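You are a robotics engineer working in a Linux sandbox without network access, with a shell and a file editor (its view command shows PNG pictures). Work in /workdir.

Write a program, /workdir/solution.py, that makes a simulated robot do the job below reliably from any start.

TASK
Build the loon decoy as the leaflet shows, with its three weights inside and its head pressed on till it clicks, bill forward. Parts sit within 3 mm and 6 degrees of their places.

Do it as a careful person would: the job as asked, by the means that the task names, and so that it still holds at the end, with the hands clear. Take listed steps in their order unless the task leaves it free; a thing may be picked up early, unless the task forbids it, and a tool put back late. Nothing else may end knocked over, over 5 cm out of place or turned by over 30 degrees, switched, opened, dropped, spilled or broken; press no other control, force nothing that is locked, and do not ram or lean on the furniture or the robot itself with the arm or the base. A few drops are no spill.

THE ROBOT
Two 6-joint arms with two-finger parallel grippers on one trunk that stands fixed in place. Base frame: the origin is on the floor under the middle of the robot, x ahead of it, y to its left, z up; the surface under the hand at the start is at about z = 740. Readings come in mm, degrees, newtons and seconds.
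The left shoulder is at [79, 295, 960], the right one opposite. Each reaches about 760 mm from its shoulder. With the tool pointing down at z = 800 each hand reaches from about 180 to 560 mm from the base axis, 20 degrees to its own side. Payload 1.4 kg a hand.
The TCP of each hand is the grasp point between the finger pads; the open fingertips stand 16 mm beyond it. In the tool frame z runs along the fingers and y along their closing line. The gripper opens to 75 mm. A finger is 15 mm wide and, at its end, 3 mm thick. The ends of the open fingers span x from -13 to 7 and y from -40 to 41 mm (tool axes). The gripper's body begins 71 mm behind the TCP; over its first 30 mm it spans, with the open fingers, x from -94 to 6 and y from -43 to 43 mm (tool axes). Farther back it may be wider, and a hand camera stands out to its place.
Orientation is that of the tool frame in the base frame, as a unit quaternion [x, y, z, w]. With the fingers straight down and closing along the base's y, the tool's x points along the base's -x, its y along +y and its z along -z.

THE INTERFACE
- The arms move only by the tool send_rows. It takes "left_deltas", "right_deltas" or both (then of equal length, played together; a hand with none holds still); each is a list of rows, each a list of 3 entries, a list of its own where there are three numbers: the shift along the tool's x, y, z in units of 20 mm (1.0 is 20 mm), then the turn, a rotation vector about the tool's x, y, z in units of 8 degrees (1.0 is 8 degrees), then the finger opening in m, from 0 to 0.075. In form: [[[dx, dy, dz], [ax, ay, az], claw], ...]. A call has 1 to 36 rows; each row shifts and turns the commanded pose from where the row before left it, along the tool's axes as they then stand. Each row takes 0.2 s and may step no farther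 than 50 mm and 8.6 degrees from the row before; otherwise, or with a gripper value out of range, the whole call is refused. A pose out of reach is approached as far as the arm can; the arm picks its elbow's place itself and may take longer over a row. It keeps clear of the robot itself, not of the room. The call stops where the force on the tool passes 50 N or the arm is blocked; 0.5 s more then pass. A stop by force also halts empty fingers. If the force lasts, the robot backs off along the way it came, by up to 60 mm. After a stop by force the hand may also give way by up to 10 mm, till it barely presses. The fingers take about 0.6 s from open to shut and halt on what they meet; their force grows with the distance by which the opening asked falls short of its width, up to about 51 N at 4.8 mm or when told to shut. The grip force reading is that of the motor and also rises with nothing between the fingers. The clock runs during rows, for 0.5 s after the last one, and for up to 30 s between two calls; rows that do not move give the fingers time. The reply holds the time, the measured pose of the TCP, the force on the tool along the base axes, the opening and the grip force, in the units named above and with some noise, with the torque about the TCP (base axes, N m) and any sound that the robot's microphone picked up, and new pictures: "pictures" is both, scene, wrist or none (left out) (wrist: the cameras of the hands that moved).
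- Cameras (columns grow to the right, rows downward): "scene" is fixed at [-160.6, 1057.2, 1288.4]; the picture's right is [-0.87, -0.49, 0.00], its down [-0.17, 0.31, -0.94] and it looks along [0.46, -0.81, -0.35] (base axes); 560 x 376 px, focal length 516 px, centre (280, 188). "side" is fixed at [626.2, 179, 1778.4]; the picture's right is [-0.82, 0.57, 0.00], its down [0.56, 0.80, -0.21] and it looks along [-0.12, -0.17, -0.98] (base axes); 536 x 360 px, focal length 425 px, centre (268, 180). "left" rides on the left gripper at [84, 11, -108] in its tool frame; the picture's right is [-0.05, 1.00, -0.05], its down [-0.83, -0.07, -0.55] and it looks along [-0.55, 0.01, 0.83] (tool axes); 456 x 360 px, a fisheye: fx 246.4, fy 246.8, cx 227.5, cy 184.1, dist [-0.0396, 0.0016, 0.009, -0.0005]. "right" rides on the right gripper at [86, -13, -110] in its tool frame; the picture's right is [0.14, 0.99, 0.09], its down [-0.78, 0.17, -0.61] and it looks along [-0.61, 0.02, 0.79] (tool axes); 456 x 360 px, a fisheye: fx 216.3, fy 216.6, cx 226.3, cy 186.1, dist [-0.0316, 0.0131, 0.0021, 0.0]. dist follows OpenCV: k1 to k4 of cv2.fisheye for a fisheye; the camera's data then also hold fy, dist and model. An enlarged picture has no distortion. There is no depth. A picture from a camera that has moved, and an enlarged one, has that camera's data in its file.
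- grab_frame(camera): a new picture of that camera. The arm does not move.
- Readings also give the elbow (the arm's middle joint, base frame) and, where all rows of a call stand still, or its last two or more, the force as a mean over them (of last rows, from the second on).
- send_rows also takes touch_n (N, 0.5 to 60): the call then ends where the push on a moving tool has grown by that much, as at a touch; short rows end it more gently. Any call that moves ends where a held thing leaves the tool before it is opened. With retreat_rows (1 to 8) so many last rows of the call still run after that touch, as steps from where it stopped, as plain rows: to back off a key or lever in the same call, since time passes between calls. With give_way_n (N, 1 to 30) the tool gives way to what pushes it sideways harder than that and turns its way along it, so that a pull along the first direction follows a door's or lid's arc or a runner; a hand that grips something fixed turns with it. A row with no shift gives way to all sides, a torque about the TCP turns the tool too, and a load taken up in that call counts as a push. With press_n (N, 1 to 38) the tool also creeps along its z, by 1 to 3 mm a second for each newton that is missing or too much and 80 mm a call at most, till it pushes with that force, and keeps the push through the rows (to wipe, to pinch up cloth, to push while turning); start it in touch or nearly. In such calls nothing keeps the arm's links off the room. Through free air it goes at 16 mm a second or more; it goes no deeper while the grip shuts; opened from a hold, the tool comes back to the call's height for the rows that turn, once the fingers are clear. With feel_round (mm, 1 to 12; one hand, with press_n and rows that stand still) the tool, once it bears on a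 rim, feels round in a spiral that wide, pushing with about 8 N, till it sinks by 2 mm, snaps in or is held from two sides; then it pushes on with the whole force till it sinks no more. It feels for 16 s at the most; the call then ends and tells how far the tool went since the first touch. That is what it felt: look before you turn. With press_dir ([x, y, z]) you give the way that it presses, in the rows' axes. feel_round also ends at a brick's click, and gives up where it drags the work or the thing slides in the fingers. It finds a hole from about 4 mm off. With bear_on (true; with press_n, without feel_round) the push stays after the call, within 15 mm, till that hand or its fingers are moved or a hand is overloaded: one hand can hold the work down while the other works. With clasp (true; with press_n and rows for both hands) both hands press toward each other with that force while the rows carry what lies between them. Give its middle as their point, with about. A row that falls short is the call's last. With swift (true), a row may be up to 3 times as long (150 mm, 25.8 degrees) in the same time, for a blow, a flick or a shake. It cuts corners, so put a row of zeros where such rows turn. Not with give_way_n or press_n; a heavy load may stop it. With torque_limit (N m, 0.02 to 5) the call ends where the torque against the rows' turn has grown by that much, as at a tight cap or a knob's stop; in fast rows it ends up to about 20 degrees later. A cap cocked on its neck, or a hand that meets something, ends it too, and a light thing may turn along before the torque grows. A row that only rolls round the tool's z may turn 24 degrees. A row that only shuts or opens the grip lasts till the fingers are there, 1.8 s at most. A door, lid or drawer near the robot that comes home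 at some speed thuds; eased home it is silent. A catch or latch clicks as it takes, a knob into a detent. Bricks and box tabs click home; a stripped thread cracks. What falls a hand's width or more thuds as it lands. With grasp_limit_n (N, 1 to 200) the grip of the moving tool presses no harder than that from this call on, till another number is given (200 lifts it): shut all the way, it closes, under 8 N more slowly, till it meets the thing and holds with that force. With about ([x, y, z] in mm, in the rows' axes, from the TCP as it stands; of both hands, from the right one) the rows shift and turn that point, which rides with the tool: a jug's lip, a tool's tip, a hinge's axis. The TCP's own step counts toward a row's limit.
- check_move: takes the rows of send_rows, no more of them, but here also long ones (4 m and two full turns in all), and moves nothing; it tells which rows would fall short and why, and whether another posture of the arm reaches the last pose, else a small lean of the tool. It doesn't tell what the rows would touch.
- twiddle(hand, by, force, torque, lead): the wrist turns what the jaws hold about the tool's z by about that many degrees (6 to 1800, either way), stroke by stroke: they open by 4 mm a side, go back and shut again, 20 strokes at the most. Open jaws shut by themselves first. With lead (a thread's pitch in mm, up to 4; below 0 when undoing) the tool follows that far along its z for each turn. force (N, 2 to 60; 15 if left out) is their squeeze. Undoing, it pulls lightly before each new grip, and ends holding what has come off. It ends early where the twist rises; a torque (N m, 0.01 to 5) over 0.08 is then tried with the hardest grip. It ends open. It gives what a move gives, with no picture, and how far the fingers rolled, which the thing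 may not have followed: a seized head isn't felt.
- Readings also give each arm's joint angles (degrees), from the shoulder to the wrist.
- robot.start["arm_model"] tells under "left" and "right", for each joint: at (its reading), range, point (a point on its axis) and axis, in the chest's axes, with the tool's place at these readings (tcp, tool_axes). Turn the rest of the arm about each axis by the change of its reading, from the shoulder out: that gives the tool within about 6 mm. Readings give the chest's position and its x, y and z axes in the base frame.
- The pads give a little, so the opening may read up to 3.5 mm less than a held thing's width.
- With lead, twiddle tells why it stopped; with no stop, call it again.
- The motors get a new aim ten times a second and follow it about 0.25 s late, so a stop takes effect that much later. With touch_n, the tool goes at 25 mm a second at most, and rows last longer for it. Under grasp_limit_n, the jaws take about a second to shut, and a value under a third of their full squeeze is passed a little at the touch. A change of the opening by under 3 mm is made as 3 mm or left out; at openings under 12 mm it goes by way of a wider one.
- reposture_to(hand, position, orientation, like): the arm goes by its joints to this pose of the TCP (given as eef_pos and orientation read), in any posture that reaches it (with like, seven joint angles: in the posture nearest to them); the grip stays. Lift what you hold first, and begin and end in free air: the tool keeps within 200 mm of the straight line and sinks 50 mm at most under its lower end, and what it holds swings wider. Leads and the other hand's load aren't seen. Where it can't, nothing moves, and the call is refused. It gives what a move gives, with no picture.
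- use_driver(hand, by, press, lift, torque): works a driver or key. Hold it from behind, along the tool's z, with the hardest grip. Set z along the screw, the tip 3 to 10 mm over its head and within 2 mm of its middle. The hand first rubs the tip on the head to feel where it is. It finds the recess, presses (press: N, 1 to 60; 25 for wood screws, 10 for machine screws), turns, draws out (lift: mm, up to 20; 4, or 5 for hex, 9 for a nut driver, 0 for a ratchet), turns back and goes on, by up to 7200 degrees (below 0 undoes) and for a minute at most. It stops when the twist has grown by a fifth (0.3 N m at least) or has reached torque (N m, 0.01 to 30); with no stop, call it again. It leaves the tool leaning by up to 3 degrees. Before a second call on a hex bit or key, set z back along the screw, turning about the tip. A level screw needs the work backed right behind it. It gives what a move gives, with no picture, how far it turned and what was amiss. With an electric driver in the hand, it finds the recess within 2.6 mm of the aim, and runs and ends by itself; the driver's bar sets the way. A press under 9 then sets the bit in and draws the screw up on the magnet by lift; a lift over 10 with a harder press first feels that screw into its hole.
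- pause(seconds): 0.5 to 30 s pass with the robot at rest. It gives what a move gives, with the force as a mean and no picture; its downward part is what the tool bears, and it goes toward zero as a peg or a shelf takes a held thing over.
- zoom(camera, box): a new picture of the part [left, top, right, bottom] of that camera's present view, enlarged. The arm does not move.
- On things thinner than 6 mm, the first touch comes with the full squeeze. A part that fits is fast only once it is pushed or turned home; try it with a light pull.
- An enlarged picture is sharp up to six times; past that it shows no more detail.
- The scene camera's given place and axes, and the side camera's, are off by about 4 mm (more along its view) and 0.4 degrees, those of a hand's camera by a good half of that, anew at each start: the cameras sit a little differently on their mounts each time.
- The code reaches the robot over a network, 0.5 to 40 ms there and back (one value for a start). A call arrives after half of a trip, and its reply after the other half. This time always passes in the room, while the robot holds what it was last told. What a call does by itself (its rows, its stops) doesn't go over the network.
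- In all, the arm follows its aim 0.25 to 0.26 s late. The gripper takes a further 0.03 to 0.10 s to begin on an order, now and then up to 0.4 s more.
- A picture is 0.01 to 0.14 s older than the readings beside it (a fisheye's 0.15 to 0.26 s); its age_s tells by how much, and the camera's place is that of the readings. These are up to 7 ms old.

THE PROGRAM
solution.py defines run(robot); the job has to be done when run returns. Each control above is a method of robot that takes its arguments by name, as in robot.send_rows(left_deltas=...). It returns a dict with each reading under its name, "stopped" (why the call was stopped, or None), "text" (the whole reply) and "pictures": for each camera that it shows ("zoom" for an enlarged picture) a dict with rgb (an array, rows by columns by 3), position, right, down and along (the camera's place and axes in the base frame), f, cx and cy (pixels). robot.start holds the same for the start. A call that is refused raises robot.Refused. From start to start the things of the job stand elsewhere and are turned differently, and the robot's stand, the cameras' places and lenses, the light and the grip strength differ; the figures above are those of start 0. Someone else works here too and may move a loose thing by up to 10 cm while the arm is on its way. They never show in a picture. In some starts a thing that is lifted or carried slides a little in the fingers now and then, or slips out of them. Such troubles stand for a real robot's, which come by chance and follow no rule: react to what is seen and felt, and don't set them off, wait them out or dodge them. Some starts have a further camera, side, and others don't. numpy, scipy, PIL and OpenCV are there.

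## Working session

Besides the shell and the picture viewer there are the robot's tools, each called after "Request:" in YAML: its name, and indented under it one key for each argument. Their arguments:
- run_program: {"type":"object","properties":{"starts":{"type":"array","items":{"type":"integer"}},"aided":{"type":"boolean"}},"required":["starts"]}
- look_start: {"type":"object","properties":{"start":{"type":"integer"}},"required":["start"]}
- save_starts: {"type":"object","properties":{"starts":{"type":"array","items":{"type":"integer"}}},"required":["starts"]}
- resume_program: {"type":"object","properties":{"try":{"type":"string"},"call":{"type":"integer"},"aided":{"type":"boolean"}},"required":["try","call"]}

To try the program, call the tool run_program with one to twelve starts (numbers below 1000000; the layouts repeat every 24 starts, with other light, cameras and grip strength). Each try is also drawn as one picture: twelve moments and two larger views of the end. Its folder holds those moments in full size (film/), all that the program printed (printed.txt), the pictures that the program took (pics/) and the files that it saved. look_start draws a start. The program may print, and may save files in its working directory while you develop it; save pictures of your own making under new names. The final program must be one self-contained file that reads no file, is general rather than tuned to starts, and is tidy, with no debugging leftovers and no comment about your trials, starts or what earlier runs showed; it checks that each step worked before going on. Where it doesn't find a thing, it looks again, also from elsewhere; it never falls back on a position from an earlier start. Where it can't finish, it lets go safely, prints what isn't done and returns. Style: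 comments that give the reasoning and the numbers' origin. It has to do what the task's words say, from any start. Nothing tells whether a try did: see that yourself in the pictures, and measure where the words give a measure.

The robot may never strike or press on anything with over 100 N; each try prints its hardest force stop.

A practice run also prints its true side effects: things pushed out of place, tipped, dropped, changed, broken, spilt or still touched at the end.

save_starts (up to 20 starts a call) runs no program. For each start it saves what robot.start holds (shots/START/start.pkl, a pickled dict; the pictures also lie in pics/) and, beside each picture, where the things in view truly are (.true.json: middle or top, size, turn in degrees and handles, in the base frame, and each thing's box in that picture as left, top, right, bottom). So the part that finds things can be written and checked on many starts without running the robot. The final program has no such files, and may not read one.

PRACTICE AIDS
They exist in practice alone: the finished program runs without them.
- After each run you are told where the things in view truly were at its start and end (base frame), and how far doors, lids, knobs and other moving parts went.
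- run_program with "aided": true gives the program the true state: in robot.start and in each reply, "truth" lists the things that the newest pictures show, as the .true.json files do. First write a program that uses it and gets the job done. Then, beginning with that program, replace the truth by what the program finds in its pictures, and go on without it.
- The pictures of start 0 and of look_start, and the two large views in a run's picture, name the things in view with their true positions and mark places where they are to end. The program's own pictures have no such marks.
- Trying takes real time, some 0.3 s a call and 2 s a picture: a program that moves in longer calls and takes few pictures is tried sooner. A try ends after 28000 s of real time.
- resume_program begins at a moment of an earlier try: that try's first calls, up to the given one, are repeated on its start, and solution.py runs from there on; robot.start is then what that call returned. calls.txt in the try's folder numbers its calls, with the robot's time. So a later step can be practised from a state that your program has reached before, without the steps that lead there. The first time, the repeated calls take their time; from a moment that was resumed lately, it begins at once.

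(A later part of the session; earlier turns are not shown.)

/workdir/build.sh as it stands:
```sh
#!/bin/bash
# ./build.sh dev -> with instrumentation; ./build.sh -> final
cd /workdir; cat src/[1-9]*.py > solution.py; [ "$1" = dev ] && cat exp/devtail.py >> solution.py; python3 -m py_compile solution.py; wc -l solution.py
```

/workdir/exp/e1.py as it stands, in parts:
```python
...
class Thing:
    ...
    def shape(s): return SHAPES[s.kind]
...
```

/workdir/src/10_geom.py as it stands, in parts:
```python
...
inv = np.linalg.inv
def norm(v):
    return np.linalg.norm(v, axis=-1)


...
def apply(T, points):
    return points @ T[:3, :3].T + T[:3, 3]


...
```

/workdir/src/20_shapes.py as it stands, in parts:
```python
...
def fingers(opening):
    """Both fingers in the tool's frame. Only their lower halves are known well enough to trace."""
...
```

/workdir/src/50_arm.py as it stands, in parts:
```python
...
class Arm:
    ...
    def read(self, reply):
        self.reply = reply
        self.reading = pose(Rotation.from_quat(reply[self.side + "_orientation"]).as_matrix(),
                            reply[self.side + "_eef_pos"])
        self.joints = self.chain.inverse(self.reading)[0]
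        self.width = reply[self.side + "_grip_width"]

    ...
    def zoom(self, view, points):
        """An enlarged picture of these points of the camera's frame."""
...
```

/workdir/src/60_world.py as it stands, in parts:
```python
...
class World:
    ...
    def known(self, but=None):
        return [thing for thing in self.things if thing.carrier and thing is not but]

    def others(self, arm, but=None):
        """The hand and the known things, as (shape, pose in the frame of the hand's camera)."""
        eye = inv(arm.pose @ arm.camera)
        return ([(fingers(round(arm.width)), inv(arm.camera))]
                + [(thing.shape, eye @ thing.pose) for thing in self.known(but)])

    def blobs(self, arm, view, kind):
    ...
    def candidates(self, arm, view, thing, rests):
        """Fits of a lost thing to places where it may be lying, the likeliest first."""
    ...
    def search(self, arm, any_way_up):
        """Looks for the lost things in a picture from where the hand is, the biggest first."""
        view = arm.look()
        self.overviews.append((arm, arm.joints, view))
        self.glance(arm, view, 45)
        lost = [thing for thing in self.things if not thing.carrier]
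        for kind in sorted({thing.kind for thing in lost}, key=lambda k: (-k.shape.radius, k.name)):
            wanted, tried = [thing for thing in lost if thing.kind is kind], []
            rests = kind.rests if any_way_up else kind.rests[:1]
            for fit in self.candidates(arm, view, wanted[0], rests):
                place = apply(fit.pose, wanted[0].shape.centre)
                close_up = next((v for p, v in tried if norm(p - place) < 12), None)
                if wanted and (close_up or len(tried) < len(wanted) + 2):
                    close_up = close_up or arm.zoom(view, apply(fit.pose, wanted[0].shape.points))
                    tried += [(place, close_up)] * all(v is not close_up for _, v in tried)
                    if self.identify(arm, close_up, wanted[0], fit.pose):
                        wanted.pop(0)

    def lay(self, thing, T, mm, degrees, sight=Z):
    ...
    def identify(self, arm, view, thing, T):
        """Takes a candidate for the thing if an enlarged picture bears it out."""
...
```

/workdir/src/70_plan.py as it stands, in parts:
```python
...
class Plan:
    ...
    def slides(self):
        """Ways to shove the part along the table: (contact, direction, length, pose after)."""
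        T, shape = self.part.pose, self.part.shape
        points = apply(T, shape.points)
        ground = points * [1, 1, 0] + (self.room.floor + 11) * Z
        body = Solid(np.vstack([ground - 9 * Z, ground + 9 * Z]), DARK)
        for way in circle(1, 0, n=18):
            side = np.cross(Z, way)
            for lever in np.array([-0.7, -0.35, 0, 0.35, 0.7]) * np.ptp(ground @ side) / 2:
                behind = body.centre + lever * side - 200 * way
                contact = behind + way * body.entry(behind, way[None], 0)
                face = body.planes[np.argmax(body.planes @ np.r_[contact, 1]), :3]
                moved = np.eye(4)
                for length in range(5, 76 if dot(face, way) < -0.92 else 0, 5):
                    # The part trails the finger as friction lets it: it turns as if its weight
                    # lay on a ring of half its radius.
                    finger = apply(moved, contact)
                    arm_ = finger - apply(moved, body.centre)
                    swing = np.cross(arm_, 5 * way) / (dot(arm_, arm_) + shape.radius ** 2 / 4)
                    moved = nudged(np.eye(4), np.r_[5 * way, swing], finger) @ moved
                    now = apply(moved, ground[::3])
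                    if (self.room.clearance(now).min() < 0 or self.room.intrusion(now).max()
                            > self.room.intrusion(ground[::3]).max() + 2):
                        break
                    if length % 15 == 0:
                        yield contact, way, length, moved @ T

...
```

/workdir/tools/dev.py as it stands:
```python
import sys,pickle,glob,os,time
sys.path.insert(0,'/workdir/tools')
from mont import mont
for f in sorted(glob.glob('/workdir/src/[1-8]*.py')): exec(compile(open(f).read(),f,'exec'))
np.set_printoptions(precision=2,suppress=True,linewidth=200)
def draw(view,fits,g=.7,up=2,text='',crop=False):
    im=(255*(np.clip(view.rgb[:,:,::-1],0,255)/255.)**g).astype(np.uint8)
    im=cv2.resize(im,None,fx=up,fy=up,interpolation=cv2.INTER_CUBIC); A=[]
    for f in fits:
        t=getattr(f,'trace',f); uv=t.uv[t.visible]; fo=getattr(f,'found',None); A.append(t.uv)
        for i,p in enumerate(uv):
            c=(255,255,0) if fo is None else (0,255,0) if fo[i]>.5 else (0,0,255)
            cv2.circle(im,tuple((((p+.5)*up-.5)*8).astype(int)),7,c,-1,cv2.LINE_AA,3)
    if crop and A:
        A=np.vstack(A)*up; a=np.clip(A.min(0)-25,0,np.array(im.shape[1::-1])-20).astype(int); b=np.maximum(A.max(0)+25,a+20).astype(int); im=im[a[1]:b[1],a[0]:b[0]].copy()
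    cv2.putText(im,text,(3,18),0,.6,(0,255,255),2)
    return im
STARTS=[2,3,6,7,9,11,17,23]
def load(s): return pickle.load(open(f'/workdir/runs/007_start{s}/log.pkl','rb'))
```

```bash
cd /workdir && python3 - <<'E'
p='src/70_plan.py'; s=open(p).read()
s=s.replace("""            for lever in np.array([-0.7, -0.35, 0, 0.35, 0.7]) * np.ptp(ground @ side) / 2:
                behind""","""            levers = (ground - body.centre) @ side
            for lever in np.linspace(levers.min(), levers.max(), 7)[1:-1]:
                behind""")
open(p,'w').write(s)
E
cat tools/plan_test.py; OMP_NUM_THREADS=1 python3 tools/plan_test.py 7 8 9 10 11; ./build.sh dev
```

```text
exec(open('/workdir/tools/dev.py').read()); exec(open('/workdir/tools/layouts.py').read())
class R: pass
def world(s):
    r=R(); r.start=start(s); W=World(r); tr=truth(s); W.estimate.x[W.table.slots]=tr[0]['foot_top_z'][0]; filled=np.zeros(GRID.shape[:2],bool)
    for t in tr:
        n=t['name'].split()[-1]; th=[x for x in W.things if x.kind.name.startswith(n) and not x.carrier]
        if th: th[0].put(W.table,shift([*t['centre'][:2],0])@turn(Z,t['yaw'])@th[0].kind.rests[0],1,1)
        elif n=='rung': filled|=norm(GRID[...,:2]-t['centre'][:2])<14
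    filled|=GRID[...,0]<160
    W.clutter=CELL*(ndimage.distance_transform_edt(filled)-ndimage.distance_transform_edt(~filled)); return W
if __name__=='__main__':
  for s in map(int,sys.argv[1:]):
    W=world(s); out=f'{s:2d}'; t0=time.time()
    for kind,seat in STEPS:
        part=[t for t in W.things if t.kind is kind][0]; out+=' '+kind.name[:2]+':'
        for i in range(5):
            p=Plan(W,part,shift(seat)); c=p.pick()
            if not c:
                c=p.shove()
                if not c: out+='STUCK'; break
                W.lay(part,c[3],1,1); out+=f'SHOVE{norm((c[2]-c[1])[:3,3]):.0f},'; continue
            arm,g,tool=c; part.put(arm,inv(g),1,1); ok,t2=p.place(arm); out+=f'{arm.side[0]}{degrees_between(tool[:3,2],-Z):.0f}'+(f'({p.cost:.0f})' if i==0 and p.cost>60 else '')
            if t2 is None: out+='NOPLACE'; break
            if ok: break
            W.lay(part,t2@part.local,1,1); out+=','
        W.decoy.shape+=part.shape.moved(shift(seat)); W.things.remove(part)
    print(out,f'{time.time()-t0:.0f}s',flush=True)
 7 wi:SHOVE68,r40 wi:r0 we:r5 we:r0 we:r0 ta:r20 ba:SHOVE53,SHOVE23,r36 co:r5 he:r22(176),r43,r10 33s
 8 wi:r25 wi:r10 we:r15 we:r5 we:r5 ta:r0 ba:r10 co:r0 he:r2(151),r43,r0 8s
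 9 wi:r36(62) wi:r10 we:r5 we:r15 we:r5 ta:r40 ba:l7(107),r0 co:r40(92) he:r2(124),r48 8s
10 wi:l15 wi:l30 we:r5 we:r5 we:r5 ta:r0 ba:l36(100) co:r0 he:r43(104),r0 5s
11 wi:l0 wi:l0 we:r35(62) we:r25 we:r25 ta:r21 ba:l0 co:l10 he:r43(111),l10 5s
1649 solution.py
```

Request:
run_program:
  starts: [20]
  aided: true

```text
start 20: the program ran to its end; ended at 27 s after 15 calls; force stops 0; side effects: none; picture: runs/012_start20/film.png
truly, at the start (base frame, mm): decoy hull middle [307.0, -22.0, 772.0], turned -5.0 degrees; decoy wing middle [528.0, 214.0, 745.0], turned -77.0 degrees; decoy wing middle [353.0, 178.0, 745.0], turned -65.0 degrees; ballast weight middle [496.0, -203.0, 747.0], turned -123.0 degrees; ballast weight middle [457.0, -340.0, 747.0], turned 1.0 degrees; ballast weight middle [306.0, -258.0, 747.0], turned -101.0 degrees; decoy back middle [629.0, 55.0, 756.0], turned 82.0 degrees; decoy tail middle [511.0, -60.0, 745.0], turned 49.0 degrees; striped collar middle [257.0, -267.0, 741.0], turned -56.0 degrees; decoy head middle [501.0, -501.0, 746.0], turned -88.0 degrees; reel rung middle [466.0, 322.0, 763.0], turned -65.0 degrees; reel rung middle [396.0, 381.0, 763.0], turned -37.0 degrees; reel rung middle [548.0, 343.0, 763.0], turned -96.0 degrees; reel rung middle [473.0, 408.0, 763.0], turned -114.0 degrees
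truly, at the end (base frame, mm): decoy hull middle [307.0, -22.0, 772.0], turned -5.0 degrees; decoy wing middle [528.0, 214.0, 745.0], turned -77.0 degrees; decoy wing middle [353.0, 178.0, 745.0], turned -65.0 degrees; ballast weight middle [496.0, -203.0, 747.0], turned -123.0 degrees; ballast weight middle [457.0, -340.0, 747.0], turned 1.0 degrees; ballast weight middle [306.0, -258.0, 747.0], turned -101.0 degrees; decoy back middle [629.0, 55.0, 756.0], turned 82.0 degrees; decoy tail middle [511.0, -60.0, 745.0], turned 49.0 degrees; striped collar middle [257.0, -267.0, 741.0], turned -56.0 degrees; decoy head middle [501.0, -501.0, 746.0], turned -88.0 degrees; reel rung middle [396.0, 381.0, 763.0], turned -37.0 degrees; reel wall plate middle [470.0, 568.0, 796.0], turned -88.0 degrees; decoy leaflet middle [798.0, -123.0, 866.0], turned -94.0 degrees; reel rung middle [473.0, 408.0, 763.0], turned -114.0 degrees
CRASH
```

```bash
cd /workdir && cat runs/012_start20/log.txt | head -60; ls runs/012_start20
```

```text
      k1 tips mm8 sup 0.23 sh 0.54 sur 2.2 [ 2.7 -4.8 -0.2] [ 0.1  0.  -0. ]
      k2 tips mm8 sup 0.00 sh 0.64 sur 0.0 [-0.1 -0.1 -0. ] [ 0. -0. -0.]
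  look_over (400, -50) 410 0 False [c2 cpu1]
      k4 hull mm6 sup 0.90 sh 1.00 sur 1.2 [-1.9  0.9 -7.4] [ 0.2 -3.2 -0.1]
    FOUND hull [301. -28. 737.] yaw -4 tilt 0
      k5 wing- mm6 sup 0.39 sh 1.00 sur 2.4 [-4.2 -4.9  8. ] [ 0.6 -0.8 -2.1]
      k6 back mm6 sup 0.97 sh 1.00 sur 1.2 [-0.1  0.9  2.5] [-0.1 -0.4  0.2]
    FOUND back [620.  53. 737.] yaw 83 tilt 0
CRASH Traceback (most recent call last):
  File "solution.py", line 1637, in run
    try: _run(R)
         ~~~~^^^
  File "solution.py", line 1562, in run
    job.build()
    ~~~~~~~~~^^
  File "solution.py", line 1539, in build
    self.survey()
    ~~~~~~~~~~~^^
  File "solution.py", line 1336, in survey
    self.look_over(spot, 410, 0, False)
    ~~~~~~~~~~~~~~^^^^^^^^^^^^^^^^^^^^^
  File "solution.py", line 1585, in g
    r=f(self,*a,**k)
  File "solution.py", line 1330, in look_over
    self.world.search(arm, any_way_up)
    ~~~~~~~~~~~~~~~~~^^^^^^^^^^^^^^^^^
  File "solution.py", line 916, in search
    place = apply(fit.pose, wanted[0].shape.centre)
                            ~~~~~~^^^
IndexError: list index out of range

TRUTH wing [200 254   0] -72/0; wing [ 28 203   0] -60/0; weig [ 204 -164    0] -118/0; weig [ 177 -304    0] 6/0; weig [  20 -235    0] -96/0; back [314 105   0] 87/0; tail [207 -20   0] 54/0; coll [ -28 -248    0] -51/0; head [ 235 -460  -19] -83/88
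END done 0 [c13 cpu6] pics 6
calls.txt
end_scene.jpg
end_side.jpg
film
film.png
k001.jpg
k002.jpg
k003.jpg
k004.jpg
k005.jpg
k006.jpg
log.txt
pics
printed.txt
rec.pkl
solution.py
```

```bash
cd /workdir && python3 tools/mont.py v/a.png 2 runs/012_start20/k001.jpg runs/012_start20/k002.jpg runs/012_start20/k003.jpg runs/012_start20/k005.jpg; cat tools/mont.py; cat tools/dev.py; grep -n "def calib" -A22 exp/e1.py | head -60
```

```text
import sys,cv2,numpy as np,os
def mont(files,out,cols=3,size=None,label=True):
    ims=[]
    for f in files:
        im=cv2.imread(f) if isinstance(f,str) else f
        if size is None: size=(im.shape[1],im.shape[0])
        s=min(size[0]/im.shape[1],size[1]/im.shape[0])
        im2=cv2.resize(im,(int(im.shape[1]*s),int(im.shape[0]*s)),interpolation=cv2.INTER_CUBIC if s>1 else cv2.INTER_AREA)
        c=np.zeros((size[1],size[0],3),np.uint8); c[:im2.shape[0],:im2.shape[1]]=im2
        if label and isinstance(f,str): cv2.putText(c,os.path.basename(f)[:-4],(3,14),0,0.45,(0,255,255),1)
        ims.append(c)
    while len(ims)%cols: ims.append(np.zeros_like(ims[0]))
    cv2.imwrite(out,np.vstack([np.hstack(ims[i:i+cols]) for i in range(0,len(ims),cols)]))
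if __name__=='__main__':
    out=sys.argv[1]; cols=int(sys.argv[2]); size=None; fs=sys.argv[3:]
    if 'x' in fs[0] and not os.path.exists(fs[0]): size=tuple(map(int,fs[0].split('x'))); fs=fs[1:]
    mont(fs,out,cols,size)
import sys,pickle,glob,os,time
sys.path.insert(0,'/workdir/tools')
from mont import mont
for f in sorted(glob.glob('/workdir/src/[1-8]*.py')): exec(compile(open(f).read(),f,'exec'))
np.set_printoptions(precision=2,suppress=True,linewidth=200)
def draw(view,fits,g=.7,up=2,text='',crop=False):
    im=(255*(np.clip(view.rgb[:,:,::-1],0,255)/255.)**g).astype(np.uint8)
    im=cv2.resize(im,None,fx=up,fy=up,interpolation=cv2.INTER_CUBIC); A=[]
    for f in fits:
        t=getattr(f,'trace',f); uv=t.uv[t.visible]; fo=getattr(f,'found',None); A.append(t.uv)
        for i,p in enumerate(uv):
            c=(255,255,0) if fo is None else (0,255,0) if fo[i]>.5 else (0,0,255)
            cv2.circle(im,tuple((((p+.5)*up-.5)*8).astype(int)),7,c,-1,cv2.LINE_AA,3)
    if crop and A:
        A=np.vstack(A)*up; a=np.clip(A.min(0)-25,0,np.array(im.shape[1::-1])-20).astype(int); b=np.maximum(A.max(0)+25,a+20).astype(int); im=im[a[1]:b[1],a[0]:b[0]].copy()
    cv2.putText(im,text,(3,18),0,.6,(0,255,255),2)
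    return im
STARTS=[2,3,6,7,9,11,17,23]
def load(s): return pickle.load(open(f'/workdir/runs/007_start{s}/log.pkl','rb'))
```

View /workdir/v/a.png

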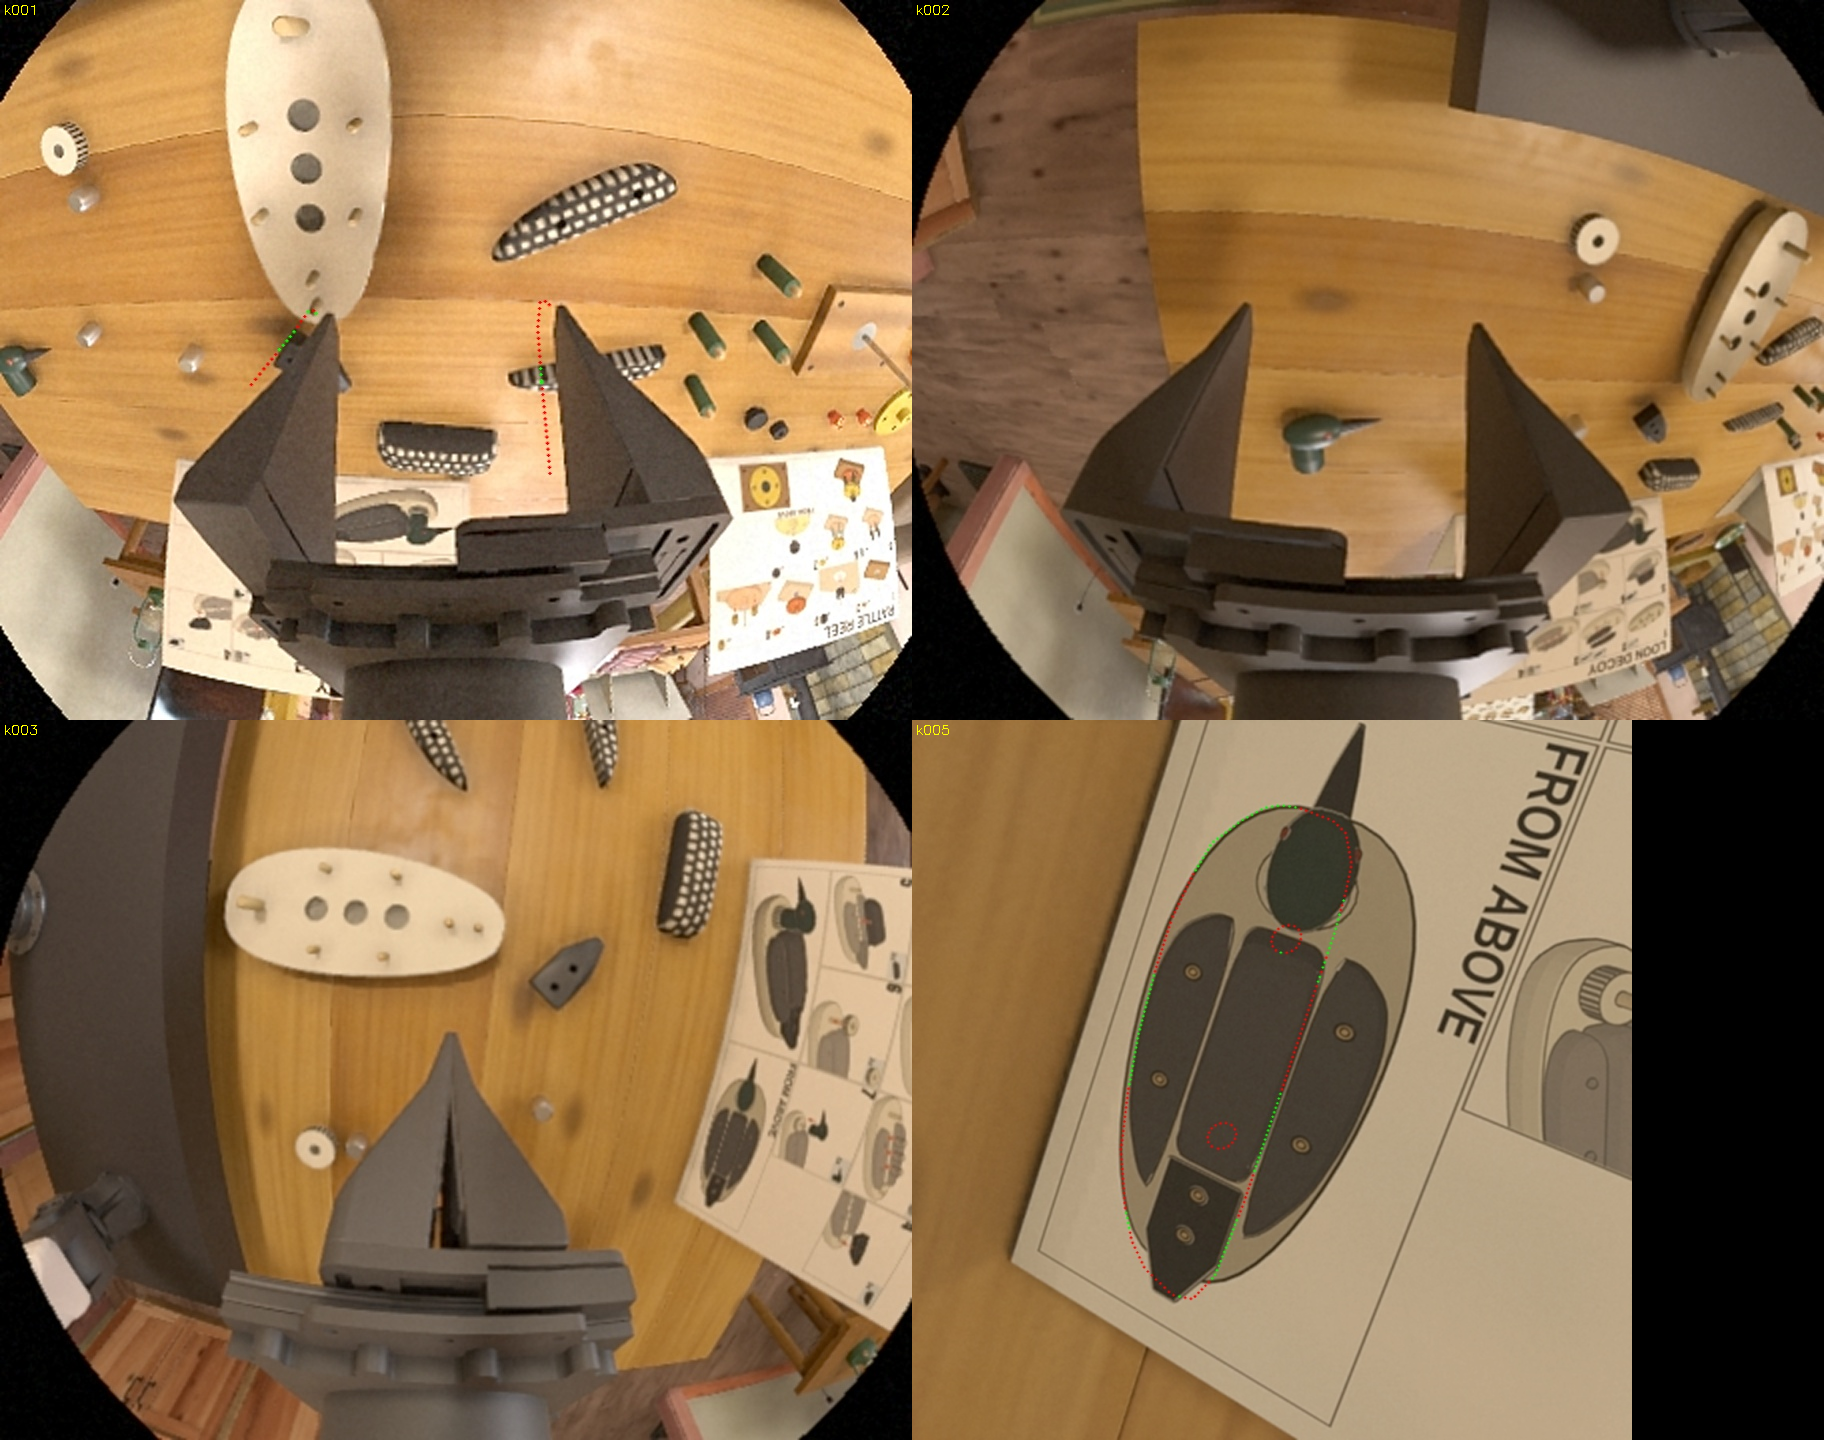

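```bash
cd /workdir && python3 - <<'E'
p='src/60_world.py'; s=open(p).read()
s=s.replace("""        return ([(fingers(round(arm.width)), inv(arm.camera))]
                + [(thing.shape, eye @ thing.pose) for thing in self.known(but)])
""","""        hand = [] if but is self.fingertips else [(fingers(round(arm.width)), inv(arm.camera))]
        return hand + [(thing.shape, eye @ thing.pose) for thing in self.known(but)]
""")
s=s.replace("""            rests = kind.rests if any_way_up else kind.rests[:1]
            for fit in self.candidates(arm, view, wanted[0], rests):
                place = apply(fit.pose, wanted[0].shape.centre)
                close_up = next((v for p, v in tried if norm(p - place) < 12), None)
                if wanted and (close_up or len(tried) < len(wanted) + 2):
                    close_up = close_up or arm.zoom(view, apply(fit.pose, wanted[0].shape.points))
                    tried += [(place, close_up)] * all(v is not close_up for _, v in tried)
                    if self.identify(arm, close_up, wanted[0], fit.pose):
                        wanted.pop(0)
""","""            shape, most = wanted[0].shape, len(wanted) + 2
            for fit in self.candidates(arm, view, wanted[0], kind.rests[:None if any_way_up else 1]):
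                place = apply(fit.pose, shape.centre)
                close_up = next((v for p, v in tried if norm(p - place) < 12), None)
                if wanted and not close_up and len(tried) < most:
                    close_up = arm.zoom(view, apply(fit.pose, shape.points))
                    tried.append((place, close_up))
                if wanted and close_up and self.identify(arm, close_up, wanted[0], fit.pose):
                    wanted.pop(0)
""")
open(p,'w').write(s)
E
./build.sh dev
```

```text
1649 solution.py
```

Request:
run_program:
  starts: [20]
  aided: true

```text
start 20: the program ran to its end; ended at 413 s after 249 calls; force stops 0; side effects: none; picture: runs/013_start20/film.png
truly, at the start (base frame, mm): decoy hull middle [307.0, -22.0, 772.0], turned -5.0 degrees; decoy wing middle [528.0, 214.0, 745.0], turned -77.0 degrees; decoy wing middle [353.0, 178.0, 745.0], turned -65.0 degrees; ballast weight middle [496.0, -203.0, 747.0], turned -123.0 degrees; ballast weight middle [457.0, -340.0, 747.0], turned 1.0 degrees; ballast weight middle [306.0, -258.0, 747.0], turned -101.0 degrees; decoy back middle [629.0, 55.0, 756.0], turned 82.0 degrees; decoy tail middle [511.0, -60.0, 745.0], turned 49.0 degrees; striped collar middle [257.0, -267.0, 741.0], turned -56.0 degrees; decoy head middle [501.0, -501.0, 746.0], turned -88.0 degrees; reel rung middle [466.0, 322.0, 763.0], turned -65.0 degrees; reel rung middle [396.0, 381.0, 763.0], turned -37.0 degrees; reel rung middle [548.0, 343.0, 763.0], turned -96.0 degrees; reel rung middle [473.0, 408.0, 763.0], turned -114.0 degrees
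truly, at the end (base frame, mm): decoy hull middle [307.0, -22.0, 772.0], turned -5.0 degrees; decoy wing middle [326.0, 15.0, 785.0], turned -5.0 degrees; decoy wing middle [319.0, -62.0, 785.0], turned -6.0 degrees; ballast weight middle [271.0, -18.0, 775.0], turned 23.0 degrees; ballast weight middle [309.0, -21.0, 775.0], turned -175.0 degrees; ballast weight middle [306.0, -259.0, 747.0], turned -100.0 degrees; decoy back middle [629.0, 55.0, 756.0], turned 82.0 degrees; decoy tail middle [511.0, -60.0, 745.0], turned 49.0 degrees; striped collar middle [257.0, -267.0, 741.0], turned -56.0 degrees; decoy head middle [501.0, -501.0, 746.0], turned -88.0 degrees; reel rung middle [396.0, 381.0, 763.0], turned -37.0 degrees; reel wall plate middle [470.0, 568.0, 796.0], turned -88.0 degrees; reel rung middle [473.0, 408.0, 763.0], turned -114.0 degrees
Trying again: the hull isn't where it was
Not finished: the hull is nowhere to be seen. Still to fit: weight, tail, back, collar, head.
```

```bash
cd /workdir && grep -n "SETBACK" runs/013_start20/log.txt; awk '/SETBACK/{exit} {print}' runs/013_start20/log.txt | grep -v "^      k" | cut -c1-200
```

```text
139:  SETBACK the hull isn't where it was [c176 cpu19]
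  look_over (400, -50) 410 0 False [c2 cpu0]
    FOUND hull [301. -28. 736.] yaw -4 tilt 0
    FOUND back [620.  53. 736.] yaw 83 tilt 0
    FOUND tail [504. -67. 735.] yaw 51 tilt 0
    FOUND collar [ 255. -275.  736.] yaw -153 tilt 0
    FOUND weight [ 492. -206.  736.] yaw -150 tilt 0
  look_over (610, -80) 410 0 False [c17 cpu8]
    FOUND wing+ [522. 211. 736.] yaw -77 tilt 0
    FOUND wing- [344. 174. 736.] yaw -64 tilt 0
    FOUND weight [ 455. -344.  736.] yaw -147 tilt 0
  look_over (600, -380) 410 0 False [c28 cpu11]
    FOUND head [ 532. -537.  756.] yaw -88 tilt 88
    FOUND weight [ 302. -265.  737.] yaw -150 tilt 0
  look_over (340, -380) 410 0 False [c34 cpu13]
  look_over (360, 230) 410 0 False [c38 cpu13]
  look_over (610, 230) 410 0 False [c45 cpu13]
ADVANCE wing+ [c49 cpu13]
  pick left [527. 212. 734.] yaw -78 tilt 0 | tool [525. 222. 757.] yaw -78 tilt 0 roll -0 pad [-10.    0.   12.5] slack 31 [c49 cpu13]
    reach True [-0.5 -1.1 -0.4] F [1.0, 0.9, 0.5]
    width 31.4
  insert tool [313.  13. 797.] yaw -5 tilt 0 slack 40 [c60 cpu14]
    reach True [-0.5 -0.7  1.9] in hull [14.4 38.7 41.2] F [1.1, 0.4, 3.5]
  SEATED wing+ [-0.6 -0.2  0.1] [c73 cpu14]
ADVANCE wing- [c73 cpu14]
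  pick left [351. 177. 736.] yaw -65 tilt 0 | tool [341. 199. 758.] yaw -65 tilt 0 roll -0 pad [-25.    0.   12.5] slack 57 [c73 cpu14]
    reach True [-0.9  0.6  1. ] F [-1.2, 1.3, 1.3]
    width 31.9
  insert tool [294. -61. 798.] yaw -5 tilt 1 slack 30 [c86 cpu14]
    reach True [-0.7  0.8  2.8] in hull [ 14.  -38.7  42.7] F [-2.0, 2.1, 3.1]
  SEATED wing- [-0.7  0.7  1.2] [c105 cpu15]
ADVANCE weight [c105 cpu15]
  pick right [ 494. -204.  735.] yaw -151 tilt 0 | tool [ 494. -204.  767.] yaw -61 tilt 5 roll -0 pad [ 0.   0.  21.5] slack 43 [c105 cpu15]
    reach True [ 0.7  0.4 -0.2] F [0.3, -0.3, 1.1]
    width 21.0
  insert tool [269. -23. 798.] yaw 85 tilt 5 slack 53 [c119 cpu16]
    reach True [-0.8  0.4  0. ] in hull [-37.    0.3  32.2] F [-0.4, -1.9, 0.9]
  SEATED weight [0.1 0.6 1.4] [c134 cpu16]
ADVANCE weight [c134 cpu16]
  pick right [ 454. -341.  735.] yaw -147 tilt 0 | tool [ 454. -340.  767.] yaw -102 tilt 5 roll 0 pad [ 0.   0.  21.5] slack 27 [c134 cpu17]
    reach True [ 0.4 -0.6  0.3] F [0.2, 0.8, 1.3]
    width 20.7
  insert tool [307. -24. 800.] yaw 84 tilt 6 slack 50 [c145 cpu17]
    reach True [ 1.1 -0.8  1.4] in hull [ 3.2 -0.8 33.4] F [-0.3, -0.3, 0.1]
  SEATED weight [-0.2  1.3  1. ] [c161 cpu18]
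ADVANCE weight [c161 cpu18]
  pick right [ 303. -262.  735.] yaw -150 tilt 0 | tool [ 300. -263.  766.] yaw 30 tilt 20 roll -0 pad [ 0.   0.  21.5] slack 23 [c161 cpu18]
    reach True [1.5 0.  0.4] F [-0.8, 0.2, 1.6]
    width 21.0
  insert tool [344. -30. 799.] yaw 70 tilt 19 slack 65 [c172 cpu19]
    LOSE hull
```

```bash
cd /workdir && awk '/SETBACK/{exit} {print}' runs/013_start20/log.txt | grep "^      k.* hull" | cut -c7-48 | tr '\n' ';'
```

```text
k4 hull mm6 sup 0.92 sh 1.00 sur 1.3 [-2.3;k25 hull mm0 sup 0.84 sh 0.72 sur 1.7 [0.3;k28 hull mm0 sup 0.91 sh 0.52 sur 2.7 [-2.;k29 hull mm0 sup 0.94 sh 0.52 sur 2.2 [-1.;k30 hull mm0 sup 0.92 sh 0.62 sur 2.2 [-0.;k34 hull mm0 sup 0.91 sh 0.60 sur 2.2 [-1.;k35 hull mm0 sup 0.89 sh 0.58 sur 1.8 [ 0.;k36 hull mm0 sup 0.89 sh 0.61 sur 1.3 [-0.;k40 hull mm0 sup 0.75 sh 0.91 sur 1.1 [-3.;k41 hull mm0 sup 0.72 sh 0.90 sur 1.0 [ 0.;k41 hull mm25 sup 0.71 sh 0.90 sur 1.0 [ 0;k42 hull mm0 sup 0.78 sh 0.92 sur 1.2 [-0.;k46 hull mm0 sup 0.74 sh 0.93 sur 0.9 [-1.;k47 hull mm0 sup 0.72 sh 0.89 sur 1.0 [-1.;k47 hull mm25 sup 0.72 sh 0.89 sur 1.0 [-1;k48 hull mm0 sup 0.71 sh 0.87 sur 0.6 [-0.;k48 hull mm25 sup 0.71 sh 0.87 sur 0.6 [-0;k49 hull mm0 sup 0.69 sh 0.92 sur 1.2 [0.5;k49 hull mm25 sup 0.69 sh 0.92 sur 1.2 [0.;k50 hull mm0 sup 0.76 sh 0.81 sur 1.3 [-1.;k53 hull mm0 sup 0.63 sh 0.94 sur 1.3 [-1.;k53 hull mm25 sup 0.63 sh 0.94 sur 1.3 [-1;
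```

```bash
cd /workdir && cd runs/013_start20 && python3 ../../tools/mont.py ../../v/a.png 2 760x600 k034.jpg k053.jpg
```

```text
(no output)
```

View /workdir/v/a.png

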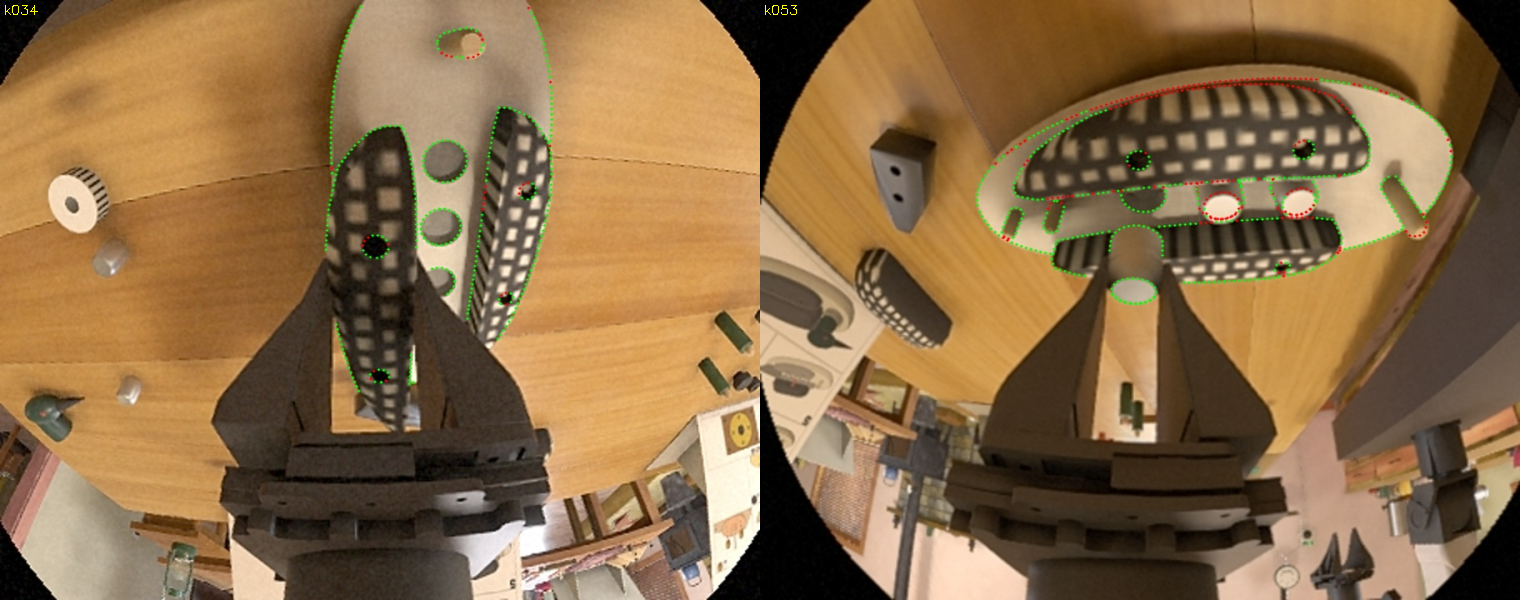

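```bash
cd /workdir && awk '/SETBACK/{f=1} f{print}' runs/013_start20/log.txt | grep -E "hull|look_over|LOSE|FOUND" | cut -c1-100 | head -30; grep -E "k[0-9]+ (head|tips)" runs/013_start20/log.txt | head -20
```

```text
  SETBACK the hull isn't where it was [c176 cpu19]
  look_over [303.8 -24.8 735.4] 340 0 True [c177 cpu19]
      k55 hull mm6 sup 0.68 sh 0.83 sur 0.5 [-0.1 -0.1 -0.4] [ 0.   0.1 -0. ]
      k55 hull mm6 sup 0.68 sh 0.83 sur 0.5 [-0.5  0.  -0.4] [ 0.   0.1 -0.1]
  look_over [303.8 -24.8 735.4] 400 90 True [c182 cpu23]
      k57 hull mm6 sup 0.70 sh 0.88 sur 1.1 [-0.3 -0.3  1.2] [ 0.1  0.  -0.2]
      k57 hull mm6 sup 0.71 sh 0.88 sur 1.1 [-0.2 -0.3  1.2] [ 0.1  0.  -0.2]
  look_over (400, -50) 350 -70 True [c187 cpu25]
      k59 hull mm6 sup 0.72 sh 1.00 sur 0.8 [-0.5  0.3 -0. ] [-0.3  0.1  0. ]
  look_over (610, -80) 350 -70 True [c192 cpu30]
  look_over (600, -380) 350 -70 True [c196 cpu34]
  look_over (340, -380) 350 -70 True [c200 cpu36]
  look_over (360, 230) 350 -70 True [c204 cpu40]
      k64 hull mm6 sup 0.68 sh 0.60 sur 3.0 [-1.6  1.1  1.7] [1.5 0.7 0.3]
      k64 hull mm6 sup 0.68 sh 0.60 sur 3.0 [-1.6  1.2  1.7] [1.5 0.7 0.4]
  look_over (610, 230) 350 -70 True [c209 cpu44]
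  look_over (400, -50) 330 70 True [c213 cpu46]
      k67 hull mm6 sup 0.68 sh 0.93 sur 1.6 [ 0.2 -0.4  1.2] [-0.5  0.1 -0.1]
      k67 hull mm6 sup 0.68 sh 0.93 sur 1.6 [ 0.1 -0.4  1.2] [-0.5  0.1 -0.1]
  look_over (610, -80) 330 70 True [c218 cpu48]
      k69 hull mm6 sup 0.62 sh 0.71 sur 1.7 [ 2.8 -0.1  2. ] [0.2 0.2 0.1]
  look_over (600, -380) 330 70 True [c223 cpu50]
  look_over (340, -380) 330 70 True [c227 cpu54]
  look_over (360, 230) 330 70 True [c231 cpu59]
  look_over (610, 230) 330 70 True [c235 cpu61]
STUCK the hull is nowhere to be seen [c239 cpu63]
    LOSE weight
      k1 tips mm8 sup 0.80 sh 1.00 sur 0.8 [1.2 0.8 1.3] [-0.1  0.  -0. ]
      k2 tips mm8 sup 0.98 sh 1.00 sur 0.8 [ 1.3 -0.3 -1.9] [-0.  0.  0.]
      k14 head mm6 sup 0.71 sh 0.55 sur 1.2 [ 3.2 -2.5 -0.5] [ 0.2  1.7 -0.3]
      k20 head mm6 sup 0.91 sh 1.00 sur 1.7 [0.2 0.6 0.1] [ 0.7 -0.7  0.4]
      k22 head mm0 sup 0.90 sh 1.00 sur 0.6 [-0.9 -0.7 -0.5] [-0.   0.3 -0. ]
      k25 tips mm8 sup 0.93 sh 0.91 sur 0.6 [ 0.2 -0.  -0.3] [-0.  0.  0.]
      k31 tips mm8 sup 0.97 sh 1.00 sur 0.4 [ 0.  -0.1 -0.1] [-0.1  0.   0.1]
      k37 tips mm8 sup 0.95 sh 1.00 sur 0.8 [ 0.3  0.2 -0.4] [-0.   0.1 -0. ]
      k43 tips mm8 sup 0.94 sh 0.78 sur 0.3 [ 0.1  0.1 -0. ] [-0.  0. -0.]
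      k50 tips mm8 sup 0.95 sh 0.87 sur 0.3 [-0.1  0.1 -0.1] [-0. -0. -0.]
      k70 head mm0 sup 0.84 sh 1.00 sur 0.7 [-0.8 -0.5 -1. ] [ 0.   0.1 -0.1]
      k71 head mm0 sup 0.79 sh 1.00 sur 1.1 [ 1.4 -0.7  1.4] [-0.1 -0.1  0.1]
```

```bash
cd /workdir && cd runs/013_start20 && python3 ../../tools/mont.py ../../v/a.png 2 760x760 k057.jpg k059.jpg
```

```text
(no output)
```

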